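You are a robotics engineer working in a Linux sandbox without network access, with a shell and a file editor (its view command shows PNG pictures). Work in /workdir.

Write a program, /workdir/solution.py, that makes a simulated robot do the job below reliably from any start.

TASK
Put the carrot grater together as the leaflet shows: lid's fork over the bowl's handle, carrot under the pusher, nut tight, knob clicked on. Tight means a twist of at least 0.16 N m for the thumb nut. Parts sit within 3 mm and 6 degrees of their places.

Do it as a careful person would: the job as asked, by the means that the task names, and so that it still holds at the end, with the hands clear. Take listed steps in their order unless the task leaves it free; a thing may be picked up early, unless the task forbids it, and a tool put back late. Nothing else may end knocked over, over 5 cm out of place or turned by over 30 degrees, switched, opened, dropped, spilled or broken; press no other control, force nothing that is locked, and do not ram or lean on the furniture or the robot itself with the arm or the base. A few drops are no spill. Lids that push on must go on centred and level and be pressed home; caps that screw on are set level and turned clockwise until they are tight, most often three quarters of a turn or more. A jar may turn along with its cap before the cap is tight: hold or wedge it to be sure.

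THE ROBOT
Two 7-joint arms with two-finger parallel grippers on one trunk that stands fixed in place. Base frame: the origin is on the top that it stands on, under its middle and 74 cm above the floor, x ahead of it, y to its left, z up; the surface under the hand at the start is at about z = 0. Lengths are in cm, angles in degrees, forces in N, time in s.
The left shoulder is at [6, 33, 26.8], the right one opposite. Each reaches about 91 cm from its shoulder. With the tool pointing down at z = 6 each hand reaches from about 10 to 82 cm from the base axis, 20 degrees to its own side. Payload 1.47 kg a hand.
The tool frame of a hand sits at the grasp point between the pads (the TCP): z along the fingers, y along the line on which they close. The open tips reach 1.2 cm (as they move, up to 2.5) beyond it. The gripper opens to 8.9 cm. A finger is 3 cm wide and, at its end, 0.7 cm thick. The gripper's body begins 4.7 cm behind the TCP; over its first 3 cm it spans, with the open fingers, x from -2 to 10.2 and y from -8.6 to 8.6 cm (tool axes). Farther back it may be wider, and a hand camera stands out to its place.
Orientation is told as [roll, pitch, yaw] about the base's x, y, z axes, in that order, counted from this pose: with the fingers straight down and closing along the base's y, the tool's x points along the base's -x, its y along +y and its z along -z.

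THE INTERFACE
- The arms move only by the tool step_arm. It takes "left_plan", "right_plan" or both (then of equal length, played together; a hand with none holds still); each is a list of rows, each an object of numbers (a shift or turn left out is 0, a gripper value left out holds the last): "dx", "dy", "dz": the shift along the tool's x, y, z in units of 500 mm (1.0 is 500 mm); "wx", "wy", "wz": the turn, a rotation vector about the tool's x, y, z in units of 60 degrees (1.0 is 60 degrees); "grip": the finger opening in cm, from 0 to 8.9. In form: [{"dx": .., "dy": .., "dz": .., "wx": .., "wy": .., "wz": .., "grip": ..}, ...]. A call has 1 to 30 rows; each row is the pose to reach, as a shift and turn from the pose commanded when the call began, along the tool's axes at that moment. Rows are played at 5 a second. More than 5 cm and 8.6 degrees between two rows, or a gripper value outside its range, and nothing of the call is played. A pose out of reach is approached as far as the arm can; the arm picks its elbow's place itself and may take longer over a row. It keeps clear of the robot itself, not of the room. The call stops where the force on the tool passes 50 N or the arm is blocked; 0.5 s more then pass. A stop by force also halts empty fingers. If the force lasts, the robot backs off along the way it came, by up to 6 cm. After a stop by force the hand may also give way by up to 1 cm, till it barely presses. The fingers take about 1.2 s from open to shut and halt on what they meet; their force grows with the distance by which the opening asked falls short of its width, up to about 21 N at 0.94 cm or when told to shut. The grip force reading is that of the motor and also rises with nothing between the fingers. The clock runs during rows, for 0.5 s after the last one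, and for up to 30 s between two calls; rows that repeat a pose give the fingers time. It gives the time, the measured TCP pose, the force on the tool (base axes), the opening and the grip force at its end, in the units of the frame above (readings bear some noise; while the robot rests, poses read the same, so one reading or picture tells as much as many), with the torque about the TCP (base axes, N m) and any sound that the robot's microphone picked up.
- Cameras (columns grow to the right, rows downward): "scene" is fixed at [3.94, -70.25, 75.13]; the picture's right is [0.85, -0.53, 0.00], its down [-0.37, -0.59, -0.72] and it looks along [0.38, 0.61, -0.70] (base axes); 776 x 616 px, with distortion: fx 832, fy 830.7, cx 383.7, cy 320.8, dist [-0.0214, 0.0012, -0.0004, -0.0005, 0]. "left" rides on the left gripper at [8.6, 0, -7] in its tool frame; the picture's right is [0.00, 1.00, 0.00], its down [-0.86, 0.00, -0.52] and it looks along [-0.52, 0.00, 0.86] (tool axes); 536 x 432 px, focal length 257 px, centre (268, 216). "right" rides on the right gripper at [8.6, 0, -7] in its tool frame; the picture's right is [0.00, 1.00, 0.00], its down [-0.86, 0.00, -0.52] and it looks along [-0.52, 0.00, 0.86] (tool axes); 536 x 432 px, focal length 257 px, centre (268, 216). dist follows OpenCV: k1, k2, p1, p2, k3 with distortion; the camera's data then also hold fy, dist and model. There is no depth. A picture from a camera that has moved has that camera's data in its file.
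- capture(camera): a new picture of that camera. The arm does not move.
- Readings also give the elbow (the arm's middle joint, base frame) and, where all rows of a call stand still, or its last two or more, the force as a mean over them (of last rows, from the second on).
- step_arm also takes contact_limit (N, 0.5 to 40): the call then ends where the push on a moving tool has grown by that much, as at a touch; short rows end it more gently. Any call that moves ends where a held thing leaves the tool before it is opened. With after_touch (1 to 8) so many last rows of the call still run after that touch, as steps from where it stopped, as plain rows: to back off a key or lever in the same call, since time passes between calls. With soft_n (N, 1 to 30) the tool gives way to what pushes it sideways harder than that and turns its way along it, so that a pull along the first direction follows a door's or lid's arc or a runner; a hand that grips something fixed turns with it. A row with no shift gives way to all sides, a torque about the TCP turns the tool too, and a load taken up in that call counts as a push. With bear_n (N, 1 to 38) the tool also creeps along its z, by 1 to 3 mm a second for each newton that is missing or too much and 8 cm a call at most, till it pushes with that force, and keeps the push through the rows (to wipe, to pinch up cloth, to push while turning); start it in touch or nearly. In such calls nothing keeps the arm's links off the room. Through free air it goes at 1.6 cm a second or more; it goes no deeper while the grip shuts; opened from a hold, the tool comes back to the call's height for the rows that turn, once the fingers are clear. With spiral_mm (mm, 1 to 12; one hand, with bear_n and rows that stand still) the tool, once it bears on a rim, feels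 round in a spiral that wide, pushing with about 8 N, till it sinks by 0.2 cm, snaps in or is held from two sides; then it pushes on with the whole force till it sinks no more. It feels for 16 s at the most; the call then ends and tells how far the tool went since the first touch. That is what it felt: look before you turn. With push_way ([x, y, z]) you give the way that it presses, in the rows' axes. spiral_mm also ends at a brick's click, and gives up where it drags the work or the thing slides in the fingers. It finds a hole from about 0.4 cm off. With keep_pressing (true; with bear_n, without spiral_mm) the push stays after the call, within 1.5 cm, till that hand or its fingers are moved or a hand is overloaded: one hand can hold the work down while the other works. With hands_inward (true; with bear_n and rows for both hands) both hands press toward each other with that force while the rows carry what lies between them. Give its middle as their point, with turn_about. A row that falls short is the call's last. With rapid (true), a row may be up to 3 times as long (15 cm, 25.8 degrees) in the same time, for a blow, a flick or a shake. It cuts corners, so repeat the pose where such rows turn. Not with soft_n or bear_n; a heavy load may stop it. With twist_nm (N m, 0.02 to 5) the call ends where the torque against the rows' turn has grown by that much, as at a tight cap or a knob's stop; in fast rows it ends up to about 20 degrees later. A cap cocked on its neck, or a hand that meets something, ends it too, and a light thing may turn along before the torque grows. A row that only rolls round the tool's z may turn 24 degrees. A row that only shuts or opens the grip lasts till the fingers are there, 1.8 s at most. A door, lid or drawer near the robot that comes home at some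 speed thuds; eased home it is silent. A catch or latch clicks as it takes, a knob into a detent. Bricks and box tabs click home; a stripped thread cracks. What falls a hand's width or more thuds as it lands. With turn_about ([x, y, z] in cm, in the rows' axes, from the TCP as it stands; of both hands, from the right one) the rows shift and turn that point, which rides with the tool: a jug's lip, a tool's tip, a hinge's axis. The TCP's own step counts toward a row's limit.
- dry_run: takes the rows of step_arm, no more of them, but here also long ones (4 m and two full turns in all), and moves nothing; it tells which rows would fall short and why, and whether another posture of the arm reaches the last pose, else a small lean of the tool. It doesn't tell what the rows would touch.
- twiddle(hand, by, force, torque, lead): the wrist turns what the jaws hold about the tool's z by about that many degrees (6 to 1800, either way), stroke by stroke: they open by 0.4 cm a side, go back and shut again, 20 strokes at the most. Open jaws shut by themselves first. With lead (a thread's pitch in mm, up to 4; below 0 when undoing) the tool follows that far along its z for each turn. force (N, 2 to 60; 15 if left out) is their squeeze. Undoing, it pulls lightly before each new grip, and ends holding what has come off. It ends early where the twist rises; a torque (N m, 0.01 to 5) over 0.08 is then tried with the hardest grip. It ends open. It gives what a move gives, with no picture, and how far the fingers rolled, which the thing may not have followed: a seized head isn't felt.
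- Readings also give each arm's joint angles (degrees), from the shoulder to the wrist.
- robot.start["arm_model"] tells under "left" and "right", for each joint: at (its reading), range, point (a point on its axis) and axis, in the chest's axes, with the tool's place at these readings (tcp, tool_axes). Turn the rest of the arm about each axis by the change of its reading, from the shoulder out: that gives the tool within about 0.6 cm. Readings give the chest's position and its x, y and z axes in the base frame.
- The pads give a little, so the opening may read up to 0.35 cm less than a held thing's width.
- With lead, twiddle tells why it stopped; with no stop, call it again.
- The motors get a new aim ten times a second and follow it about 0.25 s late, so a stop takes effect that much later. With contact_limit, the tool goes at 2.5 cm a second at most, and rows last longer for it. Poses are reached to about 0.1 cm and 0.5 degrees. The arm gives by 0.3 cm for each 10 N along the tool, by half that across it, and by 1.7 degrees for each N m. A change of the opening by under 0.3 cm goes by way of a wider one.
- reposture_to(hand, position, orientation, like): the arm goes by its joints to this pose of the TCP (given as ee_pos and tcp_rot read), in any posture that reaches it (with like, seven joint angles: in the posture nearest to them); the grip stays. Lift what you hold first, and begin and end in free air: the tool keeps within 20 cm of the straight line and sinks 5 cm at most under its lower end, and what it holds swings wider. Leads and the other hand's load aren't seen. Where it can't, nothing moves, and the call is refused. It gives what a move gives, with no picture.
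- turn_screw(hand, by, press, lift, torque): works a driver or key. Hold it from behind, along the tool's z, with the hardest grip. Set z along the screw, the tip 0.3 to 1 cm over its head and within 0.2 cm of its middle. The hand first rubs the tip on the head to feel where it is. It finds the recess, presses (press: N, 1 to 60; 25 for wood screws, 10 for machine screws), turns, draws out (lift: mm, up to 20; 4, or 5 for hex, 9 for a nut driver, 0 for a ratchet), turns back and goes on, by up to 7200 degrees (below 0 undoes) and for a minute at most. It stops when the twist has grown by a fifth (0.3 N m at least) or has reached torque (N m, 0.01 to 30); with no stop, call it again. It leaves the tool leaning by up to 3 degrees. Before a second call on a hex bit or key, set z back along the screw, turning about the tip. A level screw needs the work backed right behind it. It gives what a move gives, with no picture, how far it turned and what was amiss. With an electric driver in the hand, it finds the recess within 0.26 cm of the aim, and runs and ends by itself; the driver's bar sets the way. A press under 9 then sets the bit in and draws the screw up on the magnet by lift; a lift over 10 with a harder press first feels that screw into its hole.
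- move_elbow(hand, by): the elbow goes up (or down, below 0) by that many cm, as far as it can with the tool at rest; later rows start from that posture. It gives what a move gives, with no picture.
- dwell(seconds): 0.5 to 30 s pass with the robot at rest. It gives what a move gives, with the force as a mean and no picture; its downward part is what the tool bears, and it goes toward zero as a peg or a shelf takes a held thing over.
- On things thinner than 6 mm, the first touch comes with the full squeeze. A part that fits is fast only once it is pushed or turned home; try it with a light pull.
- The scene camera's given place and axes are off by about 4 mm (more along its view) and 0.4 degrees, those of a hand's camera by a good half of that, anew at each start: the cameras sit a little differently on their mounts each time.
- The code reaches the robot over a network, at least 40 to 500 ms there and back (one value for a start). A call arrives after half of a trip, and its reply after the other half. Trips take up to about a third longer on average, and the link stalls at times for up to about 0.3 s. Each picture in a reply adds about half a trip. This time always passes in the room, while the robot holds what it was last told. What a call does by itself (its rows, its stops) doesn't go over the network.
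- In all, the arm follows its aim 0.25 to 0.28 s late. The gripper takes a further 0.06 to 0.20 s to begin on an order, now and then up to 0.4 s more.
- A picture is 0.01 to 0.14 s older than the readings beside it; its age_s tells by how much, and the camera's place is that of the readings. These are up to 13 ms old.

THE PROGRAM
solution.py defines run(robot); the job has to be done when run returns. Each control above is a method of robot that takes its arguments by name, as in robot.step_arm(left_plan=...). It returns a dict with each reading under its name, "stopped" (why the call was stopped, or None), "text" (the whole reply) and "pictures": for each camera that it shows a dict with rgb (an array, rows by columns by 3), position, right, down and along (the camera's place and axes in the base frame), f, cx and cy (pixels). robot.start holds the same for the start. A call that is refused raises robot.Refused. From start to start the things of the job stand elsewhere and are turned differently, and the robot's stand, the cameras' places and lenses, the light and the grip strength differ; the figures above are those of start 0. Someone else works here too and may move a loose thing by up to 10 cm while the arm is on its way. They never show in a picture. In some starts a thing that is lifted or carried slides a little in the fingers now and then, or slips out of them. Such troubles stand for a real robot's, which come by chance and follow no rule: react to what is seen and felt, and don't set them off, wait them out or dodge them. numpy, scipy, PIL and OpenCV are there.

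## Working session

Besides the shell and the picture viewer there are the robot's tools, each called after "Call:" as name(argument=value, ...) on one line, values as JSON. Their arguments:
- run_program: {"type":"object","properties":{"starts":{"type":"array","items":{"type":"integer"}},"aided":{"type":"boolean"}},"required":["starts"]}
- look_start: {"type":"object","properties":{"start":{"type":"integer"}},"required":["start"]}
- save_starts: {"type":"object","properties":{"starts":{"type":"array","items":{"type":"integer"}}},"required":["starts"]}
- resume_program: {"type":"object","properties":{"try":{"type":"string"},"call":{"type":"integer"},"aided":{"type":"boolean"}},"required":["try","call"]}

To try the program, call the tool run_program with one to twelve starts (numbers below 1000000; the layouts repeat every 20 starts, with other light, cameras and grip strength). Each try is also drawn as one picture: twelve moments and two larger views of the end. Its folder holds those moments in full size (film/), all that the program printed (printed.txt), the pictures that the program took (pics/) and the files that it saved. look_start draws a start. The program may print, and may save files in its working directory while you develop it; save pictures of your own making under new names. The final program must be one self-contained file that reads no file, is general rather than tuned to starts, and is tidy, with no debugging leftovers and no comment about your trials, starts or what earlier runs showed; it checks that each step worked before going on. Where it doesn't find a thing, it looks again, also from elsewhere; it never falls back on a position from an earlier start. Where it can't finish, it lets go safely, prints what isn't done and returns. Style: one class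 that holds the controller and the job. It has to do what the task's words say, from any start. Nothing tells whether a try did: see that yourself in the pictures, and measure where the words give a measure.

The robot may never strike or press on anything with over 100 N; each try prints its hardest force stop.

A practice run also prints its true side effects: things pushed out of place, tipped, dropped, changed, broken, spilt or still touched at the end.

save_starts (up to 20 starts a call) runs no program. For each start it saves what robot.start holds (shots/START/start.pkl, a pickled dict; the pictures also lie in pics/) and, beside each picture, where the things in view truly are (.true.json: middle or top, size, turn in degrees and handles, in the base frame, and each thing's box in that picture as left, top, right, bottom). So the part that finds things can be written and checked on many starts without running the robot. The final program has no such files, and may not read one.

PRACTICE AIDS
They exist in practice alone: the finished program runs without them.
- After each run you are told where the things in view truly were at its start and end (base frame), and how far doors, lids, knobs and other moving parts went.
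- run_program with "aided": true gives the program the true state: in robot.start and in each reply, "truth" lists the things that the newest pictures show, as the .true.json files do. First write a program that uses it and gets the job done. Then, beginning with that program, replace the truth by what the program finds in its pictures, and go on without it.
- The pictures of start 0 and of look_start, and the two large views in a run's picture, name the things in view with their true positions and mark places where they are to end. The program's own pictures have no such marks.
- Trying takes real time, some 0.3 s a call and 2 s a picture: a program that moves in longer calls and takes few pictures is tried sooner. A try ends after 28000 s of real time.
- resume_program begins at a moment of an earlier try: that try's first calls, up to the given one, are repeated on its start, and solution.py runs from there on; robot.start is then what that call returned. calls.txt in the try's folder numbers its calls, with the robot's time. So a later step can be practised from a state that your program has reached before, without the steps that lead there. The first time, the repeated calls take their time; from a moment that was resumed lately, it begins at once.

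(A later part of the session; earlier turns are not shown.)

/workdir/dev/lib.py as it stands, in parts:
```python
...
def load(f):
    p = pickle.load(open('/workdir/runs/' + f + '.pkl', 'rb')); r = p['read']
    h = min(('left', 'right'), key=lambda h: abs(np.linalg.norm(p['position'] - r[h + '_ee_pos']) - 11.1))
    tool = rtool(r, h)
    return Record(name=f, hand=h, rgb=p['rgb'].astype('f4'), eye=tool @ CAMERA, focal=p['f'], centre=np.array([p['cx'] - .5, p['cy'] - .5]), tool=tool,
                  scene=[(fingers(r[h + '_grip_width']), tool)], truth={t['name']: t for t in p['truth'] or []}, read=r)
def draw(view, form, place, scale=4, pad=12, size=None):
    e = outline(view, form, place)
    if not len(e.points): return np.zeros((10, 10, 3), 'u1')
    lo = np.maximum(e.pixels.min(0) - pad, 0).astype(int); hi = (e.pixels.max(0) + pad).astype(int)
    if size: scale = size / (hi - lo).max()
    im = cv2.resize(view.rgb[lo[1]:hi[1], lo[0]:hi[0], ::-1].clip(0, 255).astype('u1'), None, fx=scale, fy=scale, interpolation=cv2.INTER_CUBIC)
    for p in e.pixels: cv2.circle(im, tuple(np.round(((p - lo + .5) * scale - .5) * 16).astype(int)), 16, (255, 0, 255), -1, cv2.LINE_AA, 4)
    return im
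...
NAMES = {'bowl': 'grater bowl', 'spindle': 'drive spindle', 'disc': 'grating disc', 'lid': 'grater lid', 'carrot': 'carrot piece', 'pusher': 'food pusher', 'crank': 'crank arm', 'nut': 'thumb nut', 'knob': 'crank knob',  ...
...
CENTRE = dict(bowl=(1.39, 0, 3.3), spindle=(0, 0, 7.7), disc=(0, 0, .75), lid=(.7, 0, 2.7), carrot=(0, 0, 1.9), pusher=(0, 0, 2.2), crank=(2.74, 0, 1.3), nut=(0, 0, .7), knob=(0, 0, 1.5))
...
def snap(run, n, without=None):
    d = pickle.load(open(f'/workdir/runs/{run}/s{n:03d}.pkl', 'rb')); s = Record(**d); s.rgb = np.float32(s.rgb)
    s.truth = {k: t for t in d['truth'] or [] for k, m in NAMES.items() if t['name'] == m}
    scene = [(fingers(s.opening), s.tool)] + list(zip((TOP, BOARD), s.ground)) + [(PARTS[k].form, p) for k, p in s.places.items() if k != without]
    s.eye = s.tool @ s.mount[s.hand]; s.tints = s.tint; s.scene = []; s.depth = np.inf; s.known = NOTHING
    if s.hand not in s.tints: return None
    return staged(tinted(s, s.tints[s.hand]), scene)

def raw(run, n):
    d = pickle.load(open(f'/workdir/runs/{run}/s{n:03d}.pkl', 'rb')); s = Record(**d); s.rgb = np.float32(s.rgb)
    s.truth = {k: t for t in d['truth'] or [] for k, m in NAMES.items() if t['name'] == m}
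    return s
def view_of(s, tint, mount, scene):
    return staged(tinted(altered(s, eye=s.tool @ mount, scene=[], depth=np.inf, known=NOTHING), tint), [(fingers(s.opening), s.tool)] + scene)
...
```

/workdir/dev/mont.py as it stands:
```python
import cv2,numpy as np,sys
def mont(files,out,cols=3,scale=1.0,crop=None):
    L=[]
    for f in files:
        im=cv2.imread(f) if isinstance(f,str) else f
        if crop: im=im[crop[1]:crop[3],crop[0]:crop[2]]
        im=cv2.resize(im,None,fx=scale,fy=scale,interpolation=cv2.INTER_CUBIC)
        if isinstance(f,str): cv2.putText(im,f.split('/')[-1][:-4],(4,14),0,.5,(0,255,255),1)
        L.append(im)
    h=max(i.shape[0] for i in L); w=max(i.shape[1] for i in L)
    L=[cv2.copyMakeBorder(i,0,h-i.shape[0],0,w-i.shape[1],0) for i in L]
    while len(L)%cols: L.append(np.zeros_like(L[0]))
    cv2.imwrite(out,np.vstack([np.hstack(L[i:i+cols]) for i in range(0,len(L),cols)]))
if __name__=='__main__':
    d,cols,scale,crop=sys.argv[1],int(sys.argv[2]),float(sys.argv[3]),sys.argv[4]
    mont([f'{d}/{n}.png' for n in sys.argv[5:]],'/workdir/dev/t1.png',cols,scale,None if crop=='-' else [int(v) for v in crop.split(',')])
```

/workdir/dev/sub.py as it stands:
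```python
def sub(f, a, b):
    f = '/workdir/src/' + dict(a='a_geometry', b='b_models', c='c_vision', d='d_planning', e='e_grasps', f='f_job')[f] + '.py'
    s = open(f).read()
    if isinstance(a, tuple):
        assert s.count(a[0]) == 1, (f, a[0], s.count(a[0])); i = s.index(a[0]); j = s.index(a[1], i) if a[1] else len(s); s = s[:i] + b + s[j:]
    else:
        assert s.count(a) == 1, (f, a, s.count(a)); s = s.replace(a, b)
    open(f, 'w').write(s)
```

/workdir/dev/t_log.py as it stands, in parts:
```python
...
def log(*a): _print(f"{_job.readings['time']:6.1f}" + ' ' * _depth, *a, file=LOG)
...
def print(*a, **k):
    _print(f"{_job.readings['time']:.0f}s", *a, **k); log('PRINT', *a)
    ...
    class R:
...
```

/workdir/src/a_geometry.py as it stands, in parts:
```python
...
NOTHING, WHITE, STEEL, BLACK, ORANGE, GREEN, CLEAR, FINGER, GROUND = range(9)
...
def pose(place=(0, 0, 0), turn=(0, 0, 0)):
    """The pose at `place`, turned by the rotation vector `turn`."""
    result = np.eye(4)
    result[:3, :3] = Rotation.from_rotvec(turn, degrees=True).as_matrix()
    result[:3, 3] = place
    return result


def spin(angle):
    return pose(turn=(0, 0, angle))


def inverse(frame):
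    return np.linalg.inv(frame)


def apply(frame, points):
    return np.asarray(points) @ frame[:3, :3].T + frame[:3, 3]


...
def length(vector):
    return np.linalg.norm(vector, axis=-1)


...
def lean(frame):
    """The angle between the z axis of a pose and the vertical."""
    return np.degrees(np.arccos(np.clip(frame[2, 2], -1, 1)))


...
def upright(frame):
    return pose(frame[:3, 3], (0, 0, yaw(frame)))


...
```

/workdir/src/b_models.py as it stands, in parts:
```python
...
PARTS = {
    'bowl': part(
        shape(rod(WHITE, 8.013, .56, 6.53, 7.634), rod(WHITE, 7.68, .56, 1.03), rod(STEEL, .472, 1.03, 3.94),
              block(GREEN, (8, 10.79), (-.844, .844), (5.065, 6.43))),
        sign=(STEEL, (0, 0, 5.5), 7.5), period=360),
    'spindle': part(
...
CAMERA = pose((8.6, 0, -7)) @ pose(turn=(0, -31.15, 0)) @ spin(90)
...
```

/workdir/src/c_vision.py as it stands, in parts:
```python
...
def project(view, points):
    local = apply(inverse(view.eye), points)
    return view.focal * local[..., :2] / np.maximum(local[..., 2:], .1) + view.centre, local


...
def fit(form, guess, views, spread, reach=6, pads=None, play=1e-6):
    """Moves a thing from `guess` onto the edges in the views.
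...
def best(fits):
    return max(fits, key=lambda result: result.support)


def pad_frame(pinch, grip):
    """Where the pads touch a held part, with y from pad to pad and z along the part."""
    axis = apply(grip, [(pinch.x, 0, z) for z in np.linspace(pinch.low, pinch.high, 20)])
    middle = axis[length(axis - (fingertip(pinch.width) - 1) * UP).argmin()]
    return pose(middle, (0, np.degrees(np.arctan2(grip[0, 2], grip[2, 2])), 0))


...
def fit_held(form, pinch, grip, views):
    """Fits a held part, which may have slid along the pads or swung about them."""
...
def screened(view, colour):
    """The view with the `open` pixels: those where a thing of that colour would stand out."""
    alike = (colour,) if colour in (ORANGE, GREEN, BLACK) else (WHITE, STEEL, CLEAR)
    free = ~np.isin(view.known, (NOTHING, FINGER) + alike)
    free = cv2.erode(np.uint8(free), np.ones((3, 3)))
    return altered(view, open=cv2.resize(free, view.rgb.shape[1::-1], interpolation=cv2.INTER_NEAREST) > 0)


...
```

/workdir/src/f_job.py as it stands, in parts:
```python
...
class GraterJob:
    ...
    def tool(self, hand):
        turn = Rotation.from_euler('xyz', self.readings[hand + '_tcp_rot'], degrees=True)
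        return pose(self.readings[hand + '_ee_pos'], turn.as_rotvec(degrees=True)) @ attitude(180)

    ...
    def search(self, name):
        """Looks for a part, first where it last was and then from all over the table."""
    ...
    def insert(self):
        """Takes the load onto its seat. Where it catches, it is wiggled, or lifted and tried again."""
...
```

```bash
cd /workdir && dev/lg 036_start49 "install carrot" "search carrot" 60 | tail -32; dev/lg 036_start59 "install pusher" "did not go in" 34
```

```text
 412.1 > install carrot
 412.1 > pick carrot
 412.1 plan carrot = plan(right [ 16.67 -43.44 4.38] h-29 t30 -> [ 39.1 -11.85 14.88] h105 t30 spare 2.2 cost 0.8) 
 425.4 #41 right [ 16.62 -43.41 9.28] h-29 t30 TRUE [16.2, -43.2, 1.9] y-19.0 t0
 425.4 settle <1> = fit([ 16.27 -43.25 -0. ] y-14.7 l0.0 s0.75 e137 sc1.14) 
 425.4 plan carrot = plan(right [ 16.7 -43.49 4.39] h-30 t30 -> [ 39.1 -11.85 14.88] h105 t30 spare 2.2 cost -0.0) 
 433.0 #42 right [ 16.77 -43.49 4.39] h-30 t30 TRUE [16.2, -43.2, 1.9] y-19.0 t0
 435.1 set_grip right 0 = None 2.69 F 19.7
 437.9 #43 right [ 16.7 -43.5 9.42] h-30 t30 TRUE [16.2, -43.2, 6.9] y-19.0 t0
 437.9 held fit([ 1.68 -0.02 4.15] y-167.5 l150.0 s0.75 e110) moved [ 0.12 -0.02 -0.11 1.44 0.02 2.83]
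 437.9 > insert 
 457.6 #44 right [ 39.01 -11.71 17.64] h105 t30 TRUE [39.1, -12.3, 15.1] y116.0 t0
 457.6 held fit([ 1.76 -0.02 4.56] y-167.2 l137.6 s0.61 e99) moved [ 0.08 -0. 0.41 -0.46 12.4 -0.99]
 457.6 refit lid <1> <1> = True fit([ 39.25 -17. 6.29] y-89.5 l0.3 s0.70 e440)
 466.0 play right <24> = False c2.5 at [ 38.77 -10.75 14.97] h105 t43 off [-0.02 0.1 -0.11] F [0.3, -0.4, -1.1] T [0.02, 0.02, 0.03] g 2.69 stopped in row 24 (right hand): touch; the co H [ 0. -0.11 4.44]
 466.0 > let_go 
 469.1 > look_over 
 474.5 #45 right [ 39.33 -17.15 22.98] h90 t0 TRUE [39.2, -12.5, 8.0] y123.0 t0
 479.3 #46 right [ 39.26 -17.14 22.92] h15 t0 TRUE [39.2, -12.5, 8.0] y123.0 t0
 484.1 #47 right [ 39.21 -17.11 22.96] h-60 t0 TRUE [39.2, -12.5, 8.0] y123.0 t0
 484.1 refit lid <3> = True fit([ 39.21 -16.9 6.24] y-89.5 l0.4 s0.68 e1303)
 484.1 refit bowl <3> = True fit([ 39.17 -16.94 0.98] y-89.8 l0.0 s0.67 e72)
 484.1 refit spindle <3> = True fit([ 39.21 -16.9 1.77] y108.0 l0.1 s0.59 e353)
 484.1 look_over = <3> 
 484.1 height_over_seat carrot <3> <2> = inf fit([ 39.18 -12.38 5.99] y118.0 l1.2 s0.30 e109)
 484.1 sits carrot = False 
 484.1 PRINT Trouble: the carrot does not sit in its place.
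 484.1 > install carrot
 484.1 > pick carrot
 484.1 > search carrot
 468.7 > install pusher
 468.7 > pick pusher
 479.4 plan pusher = plan(left [45.69 30.9 2.98] h93 t38 -> [39.21 -1.4 15.14] h-90 t-45 spare 2.2 cost 1.4) 
 486.3 #49 left [45.58 30.91 8.05] h93 t38 TRUE [45.8, 27.9, 1.7] y-143.0 t82
 486.3 settle <1> = fit([45.95 25.62 1.45] y92.1 l82.8 s0.71 e141 sc1.08) 
 486.3 reaches left <3> <1> <13> <2> = False [3, 1, 13, 2]
 486.3 reaches left <3> <1> <13> <2> = False [3, 1, 13, 2]
 486.3 reaches left <3> <1> <13> <2> = False [3, 1, 13, 2]
 486.3 reaches left <3> <1> <13> <2> = False [3, 1, 13, 2]
 486.3 reaches left <3> <1> <13> <2> = False [3, 1, 13, 2]
 486.3 reaches left <3> <1> <13> <2> = False [3, 1, 13, 2]
 486.3 reaches left <3> <1> <14> <2> = False [3, 1, 14, 2]
 486.3 reaches left <3> <1> <13> <2> = False [3, 1, 13, 2]
 486.3 reaches left <3> <1> <14> <2> = False [3, 1, 14, 2]
 486.3 reaches left <3> <1> <14> <2> = False [3, 1, 14, 2]
 486.3 reaches left <3> <1> <14> <2> = False [3, 1, 14, 2]
 486.3 reaches left <3> <1> <14> <2> = False [3, 1, 14, 2]
 486.3 reaches left <10> <1> <13> <2> = False [10, 1, 13, 2]
 486.3 reaches left <10> <1> <13> <2> = False [10, 1, 13, 2]
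 486.3 reaches left <10> <1> <13> <2> = False [10, 1, 13, 2]
 486.3 reaches left <10> <1> <13> <2> = False [10, 1, 13, 2]
 486.3 reaches left <10> <1> <13> <2> = False [10, 1, 13, 2]
 486.3 reaches left <10> <1> <13> <2> = False [10, 1, 13, 2]
 486.3 reaches left <10> <1> <13> <2> = False [10, 1, 13, 2]
 486.3 reaches left <10> <1> <13> <2> = False [10, 1, 13, 2]
 486.3 reaches left <10> <1> <12> <2> = False [10, 1, 12, 2]
 486.3 reaches left <10> <1> <12> <2> = False [10, 1, 12, 2]
 486.3 reaches left <10> <1> <12> <2> = False [10, 1, 12, 2]
 486.3 reaches left <10> <1> <13> <2> = False [10, 1, 13, 2]
 486.3 reaches left <10> <1> <12> <2> = False [10, 1, 12, 2]
 486.3 plan pusher = plan(left [45.77 30.63 3.25] h92 t28 -> [35.31 17.47 4.24] h62 t28 spare 2.2 cost 0.1 DETOUR) 
 505.3 #50 left [45.73 30.62 3.25] h92 t28 TRUE [45.8, 27.9, 1.7] y-143.0 t82
 506.9 set_grip left 0 = None 3.72 F 27.9
 509.5 #51 left [45.7 30.65 8.32] h92 t28 TRUE [45.8, 27.9, 6.8] y-144.0 t82
```

```bash
cd /workdir && export OMP_NUM_THREADS=1 OPENBLAS_NUM_THREADS=1 && dev/lg 036_start59 "install pusher" "did not go in" 200 | grep -v reaches | sed -n 9,52p | cut -c1-200; for p in carrot pusher nut knob crank disc lid spindle; do echo $p $(grep -h "height_over_seat $p" runs/036*/log.txt | sed -E 's/.* s([.0-9]+) e([0-9]+).*/\1\/\2/'); done; cat > /tmp/a.py <<'E'
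import sys; sys.path.insert(0,'/workdir/dev')
from lib import *
k=PARTS['carrot']; ims=[]
for n in (45,46,47):
    v=snap('036_start49',n,'carrot'); p=pose((39.2,-12.45,6.1))
    ims.append(cv2.resize(draw(v,k.form,p,pad=25,size=400),(400,400)))
cv2.imwrite('/tmp/a.png',np.hstack(ims))
E
python3 /tmp/a.py
```

```text
 509.5 #51 left [45.7 30.65 8.32] h92 t28 TRUE [45.8, 27.9, 6.8] y-144.0 t82
 509.5 held fit([-3.39 0.02 3.89] y-179.5 l126.8 s0.60 e94) moved [ 0.23 0.02 -0.03 0.37 1.27 -0.24]
 509.5 > set_down 
 518.8 play left <29> = False c2.5 at [35.19 17.3 4.24] h62 t29 off [ 0.01 0.03 -1.25] F [-0.5, 0.5, 0.0] T [-0.01, -0.01, 0.0] g 3.72 stopped in row 17 (left hand): touch; the com H [-6.28 15.31 -7.3
 518.8 > let_go 
 522.5 > pick pusher
 522.5 plan pusher = plan(left [35.15 17.18 4.91] h62 t47 -> [37.5 -1.83 14.81] h-15 t-35 spare 2.2 cost 0.3) 
 526.9 #52 left [35.03 17.28 9.72] h62 t47 TRUE [33.9, 14.9, 2.7] y-174.0 t82
 526.9 settle <1> = fit([32.77 12.9 2.46] y60.4 l82.8 s0.65 e122 sc0.97) 
 526.9 plan pusher = plan(left [35.12 17.03 4.84] h60 t48 -> [37.5 -1.83 14.81] h-15 t-35 spare 2.2 cost 0.3) 
 532.2 #53 left [35.09 17.01 4.89] h61 t48 TRUE [33.9, 14.9, 2.7] y-174.0 t82
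 534.4 set_grip left 0 = None 3.75 F 26.9
 536.9 #54 left [35.08 17.09 9.86] h61 t48 TRUE [33.9, 14.9, 7.7] y-174.0 t82
 536.9 held fit([-1.27 0.01 5. ] y180.0 l145.0 s0.59 e82) moved [0. 0.01 0.01 0.01 0. 0.01]
 536.9 > insert 
 551.8 #55 left [37.45 -1.79 17.97] h-15 t-35 TRUE [39.2, -2.3, 15.3] y154.0 t1
 551.8 held fit([-1.7 0.02 4.63] y-179.6 l137.8 s0.54 e82) moved [-0.44 0.01 -0.37 0.24 -7.28 -0.18]
 551.8 refit lid <1> <1> = True fit([39.21 -6.97 6.29] y-89.9 l0.5 s0.77 e243)
 556.8 play left <24> = False c4 at [37.41 -1.85 16.32] h-15 t-42 off [-0.02 0.01 -1.63] F [-0.8, 0.5, 1.0] T [-0.01, 0.01, -0.02] g 3.75 stopped in row 12 (left hand): touch; the com H [-0. -0.01 1.9
 559.4 ease = None H [ 0.02 -0.01 2.42] F [0.0, 1.1, -0.4] bias [0. 0. 0.] 
 559.4 #56 left [37.43 -1.84 16.79] h-15 t-42 TRUE [39.5, -2.4, 14.3] y154.0 t8
 559.4 held fit([-1.69 0.02 4.63] y-179.6 l137.7 s0.58 e82) moved [ 0.01 -0. 0. -0.01 -0.02 -0.01]
 559.4 refit lid <1> <1> = True fit([39.27 -7.03 6.29] y-90.1 l0.3 s0.81 e221)
 563.7 play left <21> = False c4 at [37.38 -1.97 16.36] h-15 t-43 off [ 0.09 0.06 -1.66] F [0.7, 0.2, 1.0] T [0.0, 0.0, -0.03] g 3.75 stopped in row 10 (left hand): touch; the com H [-0.08 -0.09 2. ]
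 566.3 ease = None H [-0.05 -0.04 2.4 ] F [-0.6, 0.2, -0.8] bias [0. 0. 0.] 
 566.3 #57 left [37.41 -1.92 16.76] h-15 t-43 TRUE [39.5, -2.5, 14.3] y154.0 t8
 566.3 held fit([-1.69 0.02 4.64] y-179.5 l137.7 s0.59 e82) moved [ 0. 0.01 0. 0.01 -0.01 0.01]
 566.3 refit lid <1> <1> = True fit([39.29 -7.07 6.29] y-90.2 l0.1 s0.81 e222)
 570.1 play left <21> = False c4 at [37.36 -1.87 16.3 ] h-15 t-42 off [ 0.03 -0.04 -1.6 ] F [0.2, -0.2, 0.4] T [0.0, -0.01, 0.02] g 3.75 stopped in row 8 (left hand): touch; the comm H [-0.15 0.08 1.9
 572.6 ease = None H [-0.19 0.09 2.41] F [0.3, -0.2, -0.2] bias [0. 0. 0.] 
 572.6 #58 left [37.32 -1.86 16.78] h-15 t-42 TRUE [39.4, -2.4, 14.3] y154.0 t8
 572.6 held fit([-1.7 0.02 4.64] y-179.6 l137.7 s0.55 e82) moved [-0. -0.01 0.01 -0.01 -0. -0.01]
 572.6 refit lid <1> <1> = True fit([39.28 -7.07 6.3 ] y-90.2 l0.1 s0.81 e231)
 576.8 play left <21> = False c4 at [37.62 -2. 16.39] h-15 t-42 off [-0. 0.02 -1.68] F [-0.4, 0.8, 0.9] T [0.0, 0.01, 0.05] g 3.75 stopped in row 9 (left hand): touch; the comm H [ 0.12 -0.04 2. ]
 579.3 ease = None H [ 0.1 -0.04 2.46] F [-0.8, 0.5, -0.6] bias [0. 0. 0.] 
 579.3 #59 left [37.6 -2. 16.85] h-15 t-42 TRUE [39.7, -2.6, 14.4] y154.0 t8
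 579.3 held fit([-1.7 0.02 4.64] y-179.6 l137.7 s0.59 e82) moved [-0. -0. -0. -0. 0.01 -0. ]
 579.3 refit lid <1> <1> = True fit([39.26 -7.06 6.29] y-90.3 l0.1 s0.81 e212)
 583.5 play left <22> = False c4 at [37.52 -2.01 16.36] h-14 t-42 off [-0.05 0.02 -1.65] F [0.5, 0.5, 0.6] T [-0.01, -0.01, 0.01] g 3.75 stopped in row 10 (left hand): touch; the com H [ 0.04 -0.02 1.
 586.0 ease = None H [0.07 0.08 2.42] F [-0.5, -0.4, -0.1] bias [0. 0. 0.] 
 586.0 #60 left [37.55 -1.91 16.81] h-14 t-42 TRUE [39.7, -2.5, 14.4] y155.0 t8
 586.0 held fit([-1.7 0.02 4.64] y-179.6 l137.7 s0.59 e82) moved [-0. 0.01 0. 0.01 0. 0.01]
 586.0 refit lid <1> <1> = True fit([39.3 -7.05 6.26] y-90.3 l0.1 s0.80 e211)
 589.8 play left <21> = False c4 at [37.59 -1.91 16.38] h-17 t-42 off [-0.05 0.03 -1.7 ] F [0.9, 0.5, -0.1] T [-0.01, 0.02, 0.01] g 3.75 stopped in row 8 (left hand): touch; the comm H [ 0.05 -0.03 2.
carrot 0.36/110 0.37/114 0.40/100 0.33/115 0.30/109 0.48/107 0.30/112 0.38/110 0.35/94 0.34/111 0.34/109 0.38/94
pusher 0.78/358 0.70/359 0.64/355 0.72/361 0.79/358 0.75/359 0.75/358 0.74/351 0.71/359 0.73/357 0.80/360
nut 0.62/513 0.63/493 0.60/532 0.52/512 0.64/524 0.63/504 0.60/526 0.58/507 0.66/517 0.66/493 0.55/524 0.58/495 0.68/515 0.62/493 0.55/521 0.51/497 0.62/516 0.61/497 0.56/513 0.53/491 0.61/516 0.63/496
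knob 0.73/354 0.60/364 0.69/358 0.64/355 0.76/353 0.58/358 0.70/352 0.63/354 0.69/355 0.63/356 0.70/352
crank 0.70/748 0.60/753 0.68/773 0.63/780 0.74/762 0.72/757 0.72/766 0.63/743 0.65/770 0.66/745 0.77/724
disc 0.83/841 0.75/842 0.77/841 0.73/832 0.74/839 0.66/840 0.80/833 0.74/840 0.75/839 0.81/840 0.72/837 0.72/841
lid 0.69/1551 0.69/1521 0.55/1563 0.66/1533 0.66/1548 0.72/1545 0.29/1307 0.29/1282 0.67/1515 0.69/1552 0.70/1514 0.66/1548 0.62/1549 0.68/1548
spindle 0.66/717 0.70/710 0.54/734 0.61/696 0.68/719 0.74/691 0.69/706 0.66/707 0.72/687 0.62/705 0.61/716 0.74/724
```

View /tmp/a.png

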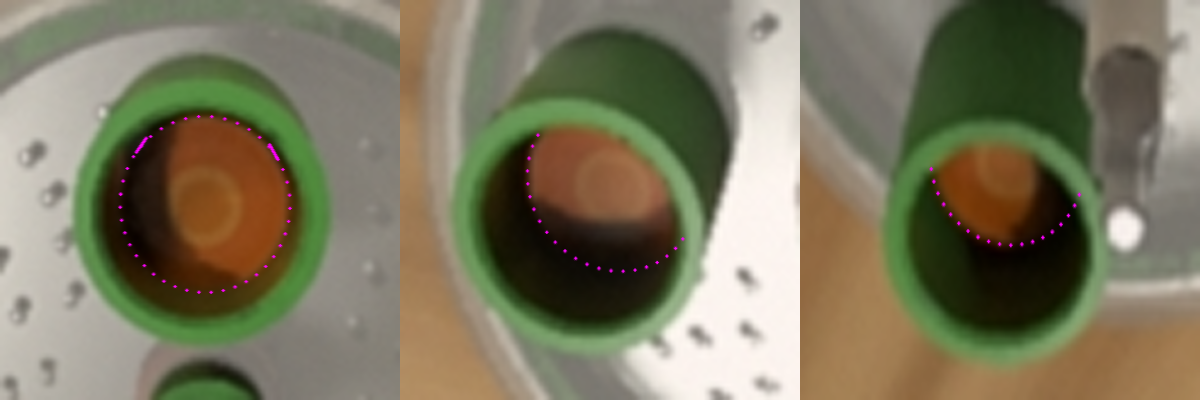

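```bash
cd /workdir && export OMP_NUM_THREADS=1 OPENBLAS_NUM_THREADS=1 && cat > /tmp/a.py <<'E'
import sys,re; sys.path.insert(0,'/workdir/dev')
from lib import *
k=PARTS['pusher']; ims=[]
g0=snap('036_start59',55).load[1]; g1=snap('036_start59',56).load[1]
for n in (54,55,56):
    v=snap('036_start59',n)
    for g in (g0,g1):
        r=fit(k.form,g,[v],(.02,.02,.02,.3,.3,.3),pads=pad_frame(k.pinches[0],g)); print(n,round(r.support,2),round(r.expected))
        if n>54: ims.append(cv2.resize(draw(v,k.form,v.tool@g,pad=15,size=400),(400,400)))
cv2.imwrite('/tmp/a.png',np.vstack([np.hstack(ims[:2]),np.hstack(ims[2:])]))
k=PARTS['carrot']
for d in sorted(glob.glob('/workdir/runs/036*')):
    L=open(d+'/log.txt').read().split('\n'); run=d.split('/')[-1]; o=run
    for name in ('lid','carrot'):
        i=[i for i,l in enumerate(L) if f'height_over_seat {name}' in l][-1]
        ns=[int(m.group(1)) for l in L[:i] for m in [re.search(r'#(\d+)',l)] if m][-3:]
        V=[snap(run,n,'carrot') for n in ns]; nxt=raw(run,ns[-1]+1); lid=nxt.places['lid']
        V=[screened(view_of(raw(run,n),v.tint,v.mount[v.hand],[(PARTS[q].form,nxt.places[q]) for q in ('bowl','spindle','disc','lid')]),ORANGE) for n,v in zip(ns,V)]
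        seat=upright(lid@inverse(PARTS['lid'].seat)@k.seat)
        r=fit(k.form,seat,V,(.1,.1,.1,1,1,3))
        spots=apply(seat,[(*(rad*spin(a)[:2,0]),3.8) for rad in (.5,1) for a in range(0,360,30)]); sh=[]
        for v in V:
            px,loc=project(v,spots); c,rw=np.int32(px).T; vis=v.depth[rw//4,c//4]>length(loc)
            sh+=list(v.suits[ORANGE][rw,c][vis])
        o+=f' | {name} s{r.support:.2f} orange {np.mean(sh):.2f} n{len(sh)}'
    print(o)
E
python3 /tmp/a.py
```

```text
54 0.55 82
54 0.52 82
55 0.41 82
55 0.53 82
56 0.5 82
56 0.58 82
036_start40 | lid s0.08 orange 0.00 n61 | carrot s0.34 orange 0.84 n60
036_start41 | lid s0.08 orange 0.00 n60 | carrot s0.37 orange 0.70 n66
036_start42 | lid s0.05 orange 0.00 n56 | carrot s0.41 orange 0.81 n60
036_start45 | lid s0.07 orange 0.00 n65 | carrot s0.33 orange 0.66 n65
036_start49 | lid s0.08 orange 0.00 n59 | carrot s0.28 orange 0.77 n63
036_start50 | lid s0.07 orange 0.00 n60 | carrot s0.48 orange 0.77 n62
036_start51 | lid s0.06 orange 0.00 n64 | carrot s0.31 orange 0.76 n64
036_start53 | lid s0.09 orange 0.00 n59 | carrot s0.38 orange 0.82 n59
036_start55 | lid s0.07 orange 0.00 n61 | carrot s0.32 orange 0.77 n61
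036_start57 | lid s0.06 orange 0.00 n60 | carrot s0.35 orange 0.79 n60
036_start58 | lid s0.07 orange 0.00 n58 | carrot s0.31 orange 0.75 n62
036_start59 | lid s0.07 orange 0.00 n63 | carrot s0.38 orange 0.85 n59
```

View /tmp/a.png

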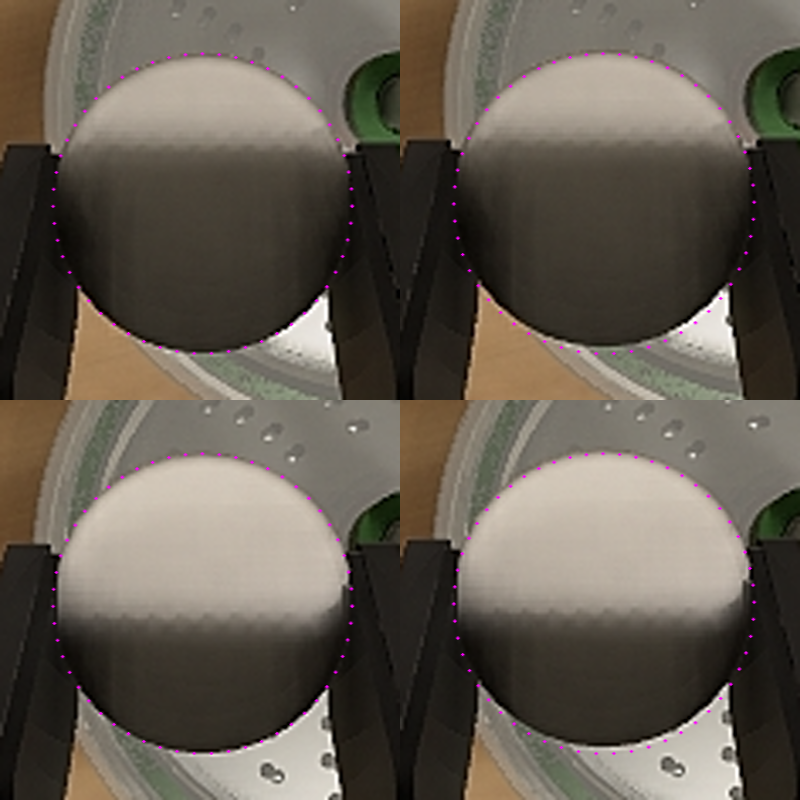

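```bash
cd /workdir && dev/lg 036_start58 "install pusher" "did not go in" 200 | grep -v reaches | sed -n 2,22p | cut -c1-180; dev/lg 036_start58 "install disc" "let_go" 200 | grep -v "reaches\|refit" | sed -n 8,60p | cut -c1-200 | sed -E 's/stopped in row [0-9]+ \([a-z]+ hand\): touch; the c[a-z]*//; s/T \[[^]]*\]//'
```

```text
 524.0 > pick pusher
 524.0 plan pusher = plan(left [48.18 41. 3. ] h91 t38 -> [38.81 8.44 15.15] h-60 t-45 spare 2.2 cost 1.5) 
 534.6 #55 left [48.41 40.99 7.77] h91 t38 TRUE [48.2, 38.0, 1.7] y-4.0 t82
 534.6 settle <1> = fit([48.27 35.75 1.46] y90.1 l82.8 s0.60 e134 sc0.94) 
 534.6 plan pusher = plan(left [48.27 40.95 3.01] h90 t38 -> [38.81 8.44 15.15] h-60 t-45 spare 2.2 cost 0.6) 
 540.2 #56 left [48.32 40.83 2.95] h90 t38 TRUE [48.2, 38.0, 1.7] y-4.0 t82
 542.5 set_grip left 0 = None 3.72 F 20.1
 545.2 #57 left [48.15 40.98 8.04] h90 t38 TRUE [48.2, 38.1, 6.8] y-6.0 t82
 545.2 held fit([-2.71 0.03 4.42] y178.4 l140.4 s0.51 e94) moved [ 0.31 0.03 0.21 -0.97 5.5 0.95]
 545.2 > insert 
 567.4 #58 left [38.83 8.4 18.31] h-60 t-40 TRUE [39.1, 7.9, 15.3] y177.0 t5
 567.4 held fit([-2.87 0.04 4.5 ] y176.0 l140.1 s0.64 e91) moved [-0.17 0.01 0.08 -1.94 -0.32 2.95]
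 567.4 refit lid <1> <1> = True fit([39.26 3.07 6.18] y-90.2 l1.0 s0.68 e244)
 572.2 play left <24> = False c4 at [38.93 8.3 16.93] h-60 t-40 off [ 0. 0.01 -2.21] F [0.3, -0.7, 0.4] T [0.03, 0.0, -0.03] g 3.72 stopped in row 12 (left hand): touch; the com H 
 575.0 ease = None H [-0.05 0.03 2.35] F [0.5, -0.6, -0.4] bias [0. 0. 0.] 
 575.0 #59 left [38.88 8.33 17.32] h-60 t-40 TRUE [39.2, 7.8, 14.3] y177.0 t5
 575.0 held fit([-2.87 0.04 4.5 ] y176.1 l140.1 s0.64 e91) moved [-0. -0. -0. 0.03 -0.02 0.02]
 575.0 refit lid <1> <1> = True fit([39.24 3.06 6.16] y-90.1 l1.4 s0.69 e250)
 579.1 play left <20> = False c4 at [38.82 8.28 16.91] h-60 t-40 off [ 0.07 0.02 -2.21] F [1.1, 0.7, 0.5] T [0.0, -0.03, 0.04] g 3.72 stopped in row 8 (left hand): touch; the comm 
 581.8 ease = None H [-0.08 -0.03 2.48] F [0.4, 0.1, 0.2] bias [0. 0. 0.] 
 581.8 #60 left [38.8 8.26 17.43] h-60 t-40 TRUE [39.1, 7.8, 14.4] y177.0 t5
 216.3 set_grip right 0 = None 2.87 F 20.1
 219.0 #26 right [ 32.08 -31.63 8.86] h-8 t41 TRUE [31.1, -31.2, 6.3] y-85.0 t6
 219.0 held fit([ 1.42 -0.05 3.17] y-75.5 l140.1 s0.56 e286) moved [-0.01 -0.05 0.02 0.23 -0.1 -0.2 ]
 219.0 > insert 
 231.3 #27 right [39.63 2.13 22.21] h-63 t40 TRUE [39.2, 3.0, 19.6] y-138.0 t0
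 231.3 held fit([ 1.42 -0.04 3.15] y-75.0 l140.1 s0.66 e286) moved [ 0. 0.01 -0.02 -0.14 -0.02 0.11]
 242.0 play right <72> = False c2.5 at [39.72 2.01 17.91] h-60 t40 off [-0.11 0.13 -8.96] F [-0.2, 0.2, 0.8]  g 2.87  H [ 0.1 -0.12 8.7
 248.7 wiggle = None H [ 0.06 -0.17 8.72] F [0.7, -0.3, 0.5] bias [0. 0. 0.] 
 251.5 ease = None H [-0.03 -0.1 9.15] F [-0.2, 0.5, -1.6] bias [0. 0. 0.] 
 251.5 #28 right [39.58 2.03 18.34] h-60 t40 TRUE [39.1, 2.9, 15.8] y-135.0 t0
 251.5 held fit([ 1.42 -0.04 3.15] y-74.9 l140.2 s0.67 e278) moved [-0. -0. -0. -0.03 -0.02 0. ]
 255.8 play right <44> = False c2.5 at [39.85 2.02 17.9 ] h-58 t40 off [-0.14 0.13 -8.96] F [-0.2, 0.8, 1.4]  g 2.87  H [ 0.13 -0.11 8.
 262.5 wiggle = None H [ 0.19 -0.22 8.73] F [1.0, -0.3, 1.1] bias [0. 0. 0.] 
 265.2 ease = None H [ 0.2 -0.15 9.12] F [-0.1, 0.5, -0.6] bias [0. 0. 0.] 
 265.2 #29 right [39.92 1.99 18.31] h-58 t40 TRUE [39.4, 2.8, 15.7] y-133.0 t0
 265.2 held fit([ 1.41 -0.04 3.15] y-74.8 l140.2 s0.68 e277) moved [-0. 0. -0. -0.03 -0.07 0.01]
 269.5 play right <44> = False c2.5 at [39.76 2.04 17.93] h-59 t40 off [-0.12 0.21 -8.99] F [-0.2, 0.2, 0.7]  g 2.87  H [ 0.04 -0.1 8.7
 276.2 wiggle = None H [ 0.1 -0.11 8.74] F [0.1, 0.4, 3.1] bias [0. 0. 0.] 
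 278.9 ease = None H [ 0.15 -0.13 9.07] F [0.4, 0.3, -0.4] bias [0. 0. 0.] 
 278.9 #30 right [39.86 2.02 18.26] h-59 t40 TRUE [39.4, 2.8, 15.7] y-134.0 t0
 278.9 held fit([ 1.41 -0.04 3.15] y-74.8 l140.2 s0.68 e277) moved [ 0. 0. 0. -0.01 -0.01 -0.01]
 283.1 play right <43> = False c2.5 at [39.93 1.84 17.94] h-54 t40 off [-0.11 0.23 -9. ] F [0.2, 0.4, 0.9]  g 2.87  H [ 0.17 -0.33 8.7
 289.8 wiggle = None H [ 0.16 -0.27 8.74] F [-0.2, -0.3, 1.7] bias [0. 0. 0.] 
 292.6 ease = None H [ 0.21 -0.22 9.12] F [1.0, 0.5, -1.4] bias [0. 0. 0.] 
 292.6 #31 right [39.98 1.95 18.31] h-54 t40 TRUE [39.4, 2.7, 15.7] y-129.0 t0
 292.6 held fit([ 1.41 -0.04 3.15] y-74.8 l140.3 s0.65 e278) moved [-0. -0. -0. -0. -0.05 -0.01]
 296.7 play right <44> = False c2.5 at [39.86 2.03 17.92] h-58 t40 off [-0.13 0.12 -8.98] F [-0.7, 0.4, 0.3]  g 2.87  H [ 0.12 -0.1 8.73]
 303.4 wiggle = None H [ 0.19 -0.19 8.74] F [0.1, 0.4, 0.4] bias [0. 0. 0.] 
 306.2 ease = None H [ 0.2 -0.18 9.12] F [-0.5, -0.3, -0.3] bias [0. 0. 0.] 
 306.2 #32 right [39.93 1.97 18.31] h-58 t40 TRUE [39.4, 2.8, 15.7] y-133.0 t0
 306.2 held fit([ 1.41 -0.04 3.15] y-74.7 l140.3 s0.67 e278) moved [ 0. -0. 0. -0.03 -0.01 0. ]
 310.4 play right <44> = False c2.5 at [39.96 1.95 17.94] h-55 t40 off [-0.21 0.21 -9. ] F [0.8, -0.1, 0.2]  g 2.87  H [ 0.19 -0.22 8.
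 317.1 wiggle = None H [ 0.2 -0.22 8.75] F [-0.6, 0.1, 0.7] bias [0. 0. 0.] 
 319.8 ease = None H [ 0.23 -0.29 9.13] F [-0.1, 0.1, -0.8] bias [0. 0. 0.] 
 319.8 #33 right [39.99 1.86 18.32] h-55 t40 TRUE [39.4, 2.7, 15.7] y-131.0 t0
 319.8 held fit([ 1.41 -0.04 3.15] y-74.8 l140.3 s0.65 e278) moved [ 0. -0. -0. 0. -0.02 -0.02]
 323.8 play right <44> = False c2.5 at [40.15 2.13 17.93] h-55 t40 off [-0.29 0.1 -8.99] F [0.1, 0.0, 0.4]  g 2.87  H [ 0.37 -0.02 8.7
 330.5 wiggle = None H [ 0.37 -0.02 8.74] F [-0.1, 0.7, 2.2] bias [0. 0. 0.] 
 333.2 ease = None H [ 0.34 -0.05 9.15] F [-0.5, 0.8, -1.2] bias [0. 0. 0.] 
 333.2 #34 right [40.09 2.12 18.35] h-54 t39 TRUE [39.5, 2.9, 15.8] y-130.0 t1
 333.2 held fit([ 1.41 -0.04 3.15] y-74.8 l140.4 s0.64 e278) moved [-0. -0. -0. -0. -0.02 -0.01]
 337.7 play right <44> = False c2.5 at [39.88 1.83 17.96] h-56 t39 off [-0.23 0.25 -9.02] F [0.5, -0.1, 0.4]  g 2.87  H [ 0.15 -0.32 8
 344.4 wiggle = None H [ 0.08 -0.34 8.76] F [-0.1, 0.1, 0.7] bias [0. 0. 0.] 
 347.1 ease = None H [ 0.05 -0.31 9.15] F [0.3, 0.1, -1.6] bias [0. 0. 0.] 
 347.1 #35 right [39.8 1.83 18.34] h-56 t40 TRUE [39.3, 2.6, 15.8] y-131.0 t0
 347.1 held fit([ 1.41 -0.04 3.15] y-74.7 l140.4 s0.66 e278) moved [ 0. 0. 0. -0.01 -0.01 -0.01]
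 358.9 play right <44> = False c2.5 at [39.62 2.27 9.24] h-55 t40 off [-0.01 0.11 -0.3 ] F [0.6, -1.7, -0.9]  g 2.87  H [-0.12 0.08 0
 358.9 > let_go 
```

```bash
cd /workdir && export OMP_NUM_THREADS=1 OPENBLAS_NUM_THREADS=1 && cat > dev/h2.py <<'E'
import sys,re,os; sys.path.insert(0,'/workdir/dev')
from lib import *
from multiprocessing import Pool
import collections
def cases(run):
    last=None; out=[]
    for f in sorted(glob.glob(f'/workdir/runs/{run}/s*.pkl')):
        d=pickle.load(open(f,'rb'))
        if not d['load']: last=None; continue
        name=d['load'][0]; n=n+1 if name==last else 0; last=name
        if n<2 and any(t['name']==NAMES[name] for t in d['truth'] or []): out.append((run,int(f[-7:-4]),name,n))
    return out
def one(c):
    run,i,name,n=c; s=raw(run,i); k=PARTS[name]; g=s.load[1]
    v=view_of(s,s.tint[s.hand],s.mount[s.hand],[(PARTS[q].form,s.places[q]) for q in s.built])
    pin=min(k.pinches,key=lambda p:abs(p.width-s.opening))
    r=fit_held(k.form,pin,g,[v]); t=s.truth[name]
    e=lambda g:(length(apply(s.tool@g,CENTRE[name])-t['centre']),lean(s.tool@g)-t['tilt'])
    look=apply(g,k.form.middle)-CAMERA[:3,3]; ang=np.degrees(np.arccos(abs(look@g[:3,2])/length(look)))
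    return c,e(g),e(r.pose),r.support,ang
if __name__=='__main__':
    runs=[d.split('/')[-1] for p in sys.argv[1:] for d in sorted(glob.glob(f'/workdir/runs/{p}*'))]
    C=[c for r in runs for c in cases(r) if c[2] in os.environ.get('P',c[2])]
    D=collections.defaultdict(list)
    with Pool(2) as p:
        for c,e0,e1,s,ang in p.imap(one,C):
            D[c[2]].append((*e0,*e1,s))
            if e1[0]>.25 or abs(e1[1])>3.5 or s<.4: print(c,np.round(e0,1),'->',np.round(e1,1),f's{s:.2f} view {ang:.0f}')
    for k,v in D.items():
        v=np.array(v); print(k,len(v),'rms',np.sqrt((v[:,:4]**2).mean(0)).round(2),'s',np.percentile(v[:,4],[0,10,50]).round(2))
E
python3 dev/h2.py 033 036
```

```text
('033_start25', 80, 'crank', 0) [ 0.2 -0.6] -> [ 0.3 -0.4] s0.73 view 75
('033_start25', 81, 'crank', 1) [0.3 0.1] -> [0.3 0.1] s0.71 view 75
('033_start25', 106, 'crank', 0) [0.1 0.1] -> [0.3 0.4] s0.74 view 76
('033_start25', 107, 'crank', 1) [0.3 0.2] -> [0.3 0.1] s0.72 view 75
('033_start25', 132, 'crank', 0) [0. 0.] -> [0.3 0.3] s0.74 view 75
('033_start25', 133, 'crank', 1) [0.3 0.2] -> [0.3 0.2] s0.75 view 75
('033_start27', 19, 'spindle', 0) [ 0.5 -0.3] -> [ 0.8 -5.7] s0.50 view 11
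('033_start28', 20, 'spindle', 1) [0.4 0.2] -> [0.4 1.1] s0.57 view 38
('033_start28', 64, 'crank', 0) [0.2 0.1] -> [0.4 1. ] s0.64 view 73
('033_start36', 19, 'spindle', 0) [0.1 0.6] -> [ 0.3 -2.7] s0.46 view 12
('033_start36', 99, 'knob', 0) [   0.2 -171.9] -> [   0.3 -172.8] s0.44 view 44
('033_start36', 100, 'knob', 1) [   0.3 -173.9] -> [   0.4 -173.1] s0.49 view 43
('036_start41', 27, 'disc', 1) [ 0.3 -0.9] -> [0.3 0.1] s0.39 view 78
('036_start42', 48, 'pusher', 1) [ 0.  -0.7] -> [ 0.1 -0.7] s0.40 view 27
('036_start45', 54, 'crank', 0) [0.1 0.2] -> [0.3 0.7] s0.65 view 75
('036_start45', 55, 'crank', 1) [ 0.3 -0.9] -> [ 0.3 -0.7] s0.74 view 76
('036_start49', 37, 'lid', 1) [ 0.5 -1.7] -> [0.5 3.4] s0.42 view 68
('036_start49', 44, 'carrot', 1) [0.  0.1] -> [ 0.7 12.4] s0.61 view 70
('036_start50', 23, 'spindle', 1) [0.5 0.2] -> [0.4 1.7] s0.59 view 25
('036_start53', 54, 'pusher', 0) [0.1 0.6] -> [0.1 1.1] s0.39 view 27
('036_start55', 20, 'spindle', 1) [0.1 0.1] -> [0.3 1.6] s0.61 view 25
('036_start58', 57, 'pusher', 0) [0.1 0.8] -> [ 0.2 -4.7] s0.51 view 1
('036_start58', 58, 'pusher', 1) [ 0.2 -4.7] -> [ 0.1 -4.4] s0.64 view 6
('036_start58', 79, 'pusher', 0) [ 0.2 -2.8] -> [ 0.3 -0.6] s0.57 view 75
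('036_start58', 80, 'pusher', 1) [ 0.3 -0.9] -> [ 0.3 -0.8] s0.52 view 73
('036_start59', 22, 'spindle', 0) [0.3 0.9] -> [0.3 0.7] s0.52 view 23
('036_start59', 23, 'spindle', 1) [0.3 0.1] -> [0.3 0.1] s0.58 view 23
('036_start59', 55, 'pusher', 1) [ 0.  -0.9] -> [0.3 6.3] s0.54 view 5
('036_start59', 83, 'crank', 0) [0.3 0.2] -> [ 0.2 10.7] s0.77 view 26
spindle 46 rms [0.61 0.82 0.19 1.07] s [0.45 0.46 0.57]
disc 49 rms [0.12 0.29 0.11 0.29] s [0.39 0.47 0.58]
lid 44 rms [0.15 1.03 0.12 0.62] s [0.42 0.49 0.6 ]
carrot 43 rms [0.12 0.81 0.15 2.05] s [0.58 0.61 0.7 ]
pusher 43 rms [0.1  1.33 0.11 1.74] s [0.39 0.47 0.55]
crank 50 rms [0.16 2.01 0.17 1.59] s [0.54 0.62 0.69]
nut 38 rms [0.11 0.46 0.12 0.57] s [0.56 0.57 0.62]
knob 42 rms [ 0.12 37.73  0.13 37.75] s [0.44 0.52 0.61]
```

```bash
cd /workdir && export OMP_NUM_THREADS=1 OPENBLAS_NUM_THREADS=1 && cat > /tmp/e.py <<'E'
import sys; sys.path.insert(0,'/workdir/dev')
from sub import sub
sub('c',"""    quality *= suits[edges.sides[:, 0], row, 1:-9] * suits[edges.sides[:, 1], row, 9:-1]
""","""    sides = np.where(edges.sides == WHITE, STEEL, edges.sides)
    quality *= suits[sides[:, 0], row, 1:-9] * suits[sides[:, 1], row, 9:-1]
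""")
E
python3 /tmp/e.py; cat > dev/h3.py <<'E'
import sys,re,os; sys.path.insert(0,'/workdir/dev')
from h2 import *
import lib
def one(c):
    run,i,name,n=c; s=raw(run,i); k=PARTS[name]; g=s.load[1]
    v=view_of(s,s.tint[s.hand],s.mount[s.hand],[(PARTS[q].form,s.places[q]) for q in s.built])
    pin=min(k.pinches,key=lambda p:abs(p.width-s.opening)); R=[]; f0=lib.fit
    def rec(*a,**k): R.append(f0(*a,**k)); return R[-1]
    lib.fit=rec; fit_held(k.form,pin,g,[v]); lib.fit=f0; t=s.truth[name]
    e=lambda g:(length(apply(s.tool@g,CENTRE[name])-t['centre']),lean(s.tool@g)-t['tilt'])
    look=apply(g,k.form.middle)-CAMERA[:3,3]; ang=np.degrees(np.arccos(abs(look@g[:3,2])/length(look)))
    lo=best(R[1:]); return c,e(R[0].pose),e(lo.pose),R[0].support,lo.support,ang
if __name__=='__main__':
    runs=[d.split('/')[-1] for p in sys.argv[1:] for d in sorted(glob.glob(f'/workdir/runs/{p}*'))]
    C=[c for r in runs for c in cases(r) if c[2] in os.environ.get('P',c[2])]
    with Pool(2) as p: O=p.map(one,C)
    for c,e0,e1,s0,s1,ang in sorted(O,key=lambda o:o[4]/o[3]):
        d=e0[0]+abs(e0[1])/20-e1[0]-abs(e1[1])/20
        if s1>1.06*s0 and abs(d)>.1 or e0[0]>.3 or abs(e0[1])>3.5: print(c[0][2:].replace('start',''),*c[1:],np.round(e0,1),'->',np.round(e1,1),f's{s0:.2f} x{s1/s0:.2f} view {ang:.0f}','LOOSE' if d>0 else 'firm')
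E
python3 dev/h3.py 033 036
```

```text
6_45 55 crank 1 [ 0.3 -0.7] -> [ 0.2 -0.3] s0.74 x0.98 view 76 LOOSE
3_28 20 spindle 1 [0.4 1.1] -> [0.2 0.1] s0.64 x1.02 view 38 LOOSE
3_25 133 crank 1 [0.3 0.2] -> [0.1 0.1] s0.75 x1.04 view 75 LOOSE
3_21 66 spindle 1 [0.1 0.2] -> [0.3 1.6] s0.55 x1.06 view 25 firm
3_25 54 crank 0 [0.1 0.1] -> [0.3 0.3] s0.67 x1.06 view 76 firm
3_24 59 crank 0 [0.  0.2] -> [0.2 1. ] s0.64 x1.06 view 53 firm
6_59 100 knob 0 [0.  0.6] -> [0.1 1.4] s0.61 x1.07 view 58 firm
6_50 23 spindle 1 [0.5 0.2] -> [0.1 0.8] s0.65 x1.07 view 25 LOOSE
6_55 73 knob 1 [0.1 0.4] -> [0.1 1.9] s0.62 x1.08 view 71 firm
3_25 107 crank 1 [0.3 0.1] -> [0.1 0.7] s0.72 x1.08 view 75 LOOSE
6_49 43 carrot 0 [0.1 0.2] -> [0.  0.3] s0.69 x1.08 view 70 LOOSE
3_28 64 crank 0 [0.2 0.3] -> [0.4 1. ] s0.59 x1.08 view 73 firm
3_27 19 spindle 0 [ 0.5 -0.2] -> [ 0.5 -4. ] s0.55 x1.08 view 11 firm
3_25 132 crank 0 [0.1 0.2] -> [0.3 0.3] s0.68 x1.09 view 75 firm
3_36 20 spindle 1 [ 0.3 -0.8] -> [ 0.3 -0.4] s0.54 x1.10 view 8 LOOSE
6_50 80 knob 0 [0.1 0.3] -> [0.2 1.1] s0.58 x1.11 view 70 firm
3_27 20 spindle 1 [ 0.8 -4.7] -> [ 0.8 -4.8] s0.58 x1.12 view 5 firm
6_45 54 crank 0 [0.1 0.1] -> [0.3 0.7] s0.58 x1.12 view 75 firm
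3_25 80 crank 0 [ 0.1 -0.6] -> [ 0.3 -0.4] s0.65 x1.13 view 75 firm
3_24 66 nut 0 [0.1 0. ] -> [0.2 0.8] s0.59 x1.13 view 44 firm
3_25 106 crank 0 [0.1 0.1] -> [0.3 0.4] s0.65 x1.14 view 76 firm
3_36 100 knob 1 [   0.3 -173.8] -> [   0.4 -173.1] s0.42 x1.17 view 43 firm
3_36 99 knob 0 [   0.2 -171.7] -> [   0.3 -172.8] s0.36 x1.20 view 44 firm
3_36 19 spindle 0 [0.1 0.5] -> [ 0.3 -2.6] s0.48 x1.21 view 12 firm
6_49 44 carrot 1 [0.  0.3] -> [ 0.7 12.4] s0.49 x1.24 view 70 firm
6_59 84 crank 1 [  0.2 -10.9] -> [ 0.1 -0.5] s0.60 x1.24 view 17 LOOSE
6_59 83 crank 0 [0.2 0.1] -> [ 0.2 10.7] s0.61 x1.26 view 26 firm
3_28 43 lid 0 [0.2 1.3] -> [0.1 0.1] s0.48 x1.26 view 67 LOOSE
6_58 58 pusher 1 [ 0.1 -4.7] -> [ 0.1 -4.5] s0.65 x1.29 view 6 LOOSE
6_49 19 spindle 0 [0.8 0.4] -> [0.1 0.6] s0.47 x1.31 view 25 LOOSE
6_42 40 carrot 0 [0.  0.9] -> [0.1 3. ] s0.59 x1.33 view 77 firm
6_49 37 lid 1 [0.3 0. ] -> [0.5 3.4] s0.28 x1.48 view 68 firm
6_41 56 crank 1 [ 0.3 -6.5] -> [0.1 0.1] s0.34 x1.95 view 34 LOOSE
3_34 77 carrot 1 [ 0.3 -2.6] -> [ 0.1 -0.4] s0.33 x1.98 view 50 LOOSE
6_55 54 crank 0 [0.3 1.3] -> [0.1 1.2] s0.25 x2.39 view 69 LOOSE
6_57 34 lid 1 [ 0.5 -5.7] -> [ 0.1 -0.4] s0.18 x2.86 view 16 LOOSE
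3_25 158 crank 0 [ 0.3 -4.8] -> [0.1 0.2] s0.24 x3.23 view 70 LOOSE
3_32 20 spindle 0 [3.8 0.2] -> [0.1 0.7] s0.19 x3.51 view 38 LOOSE
```

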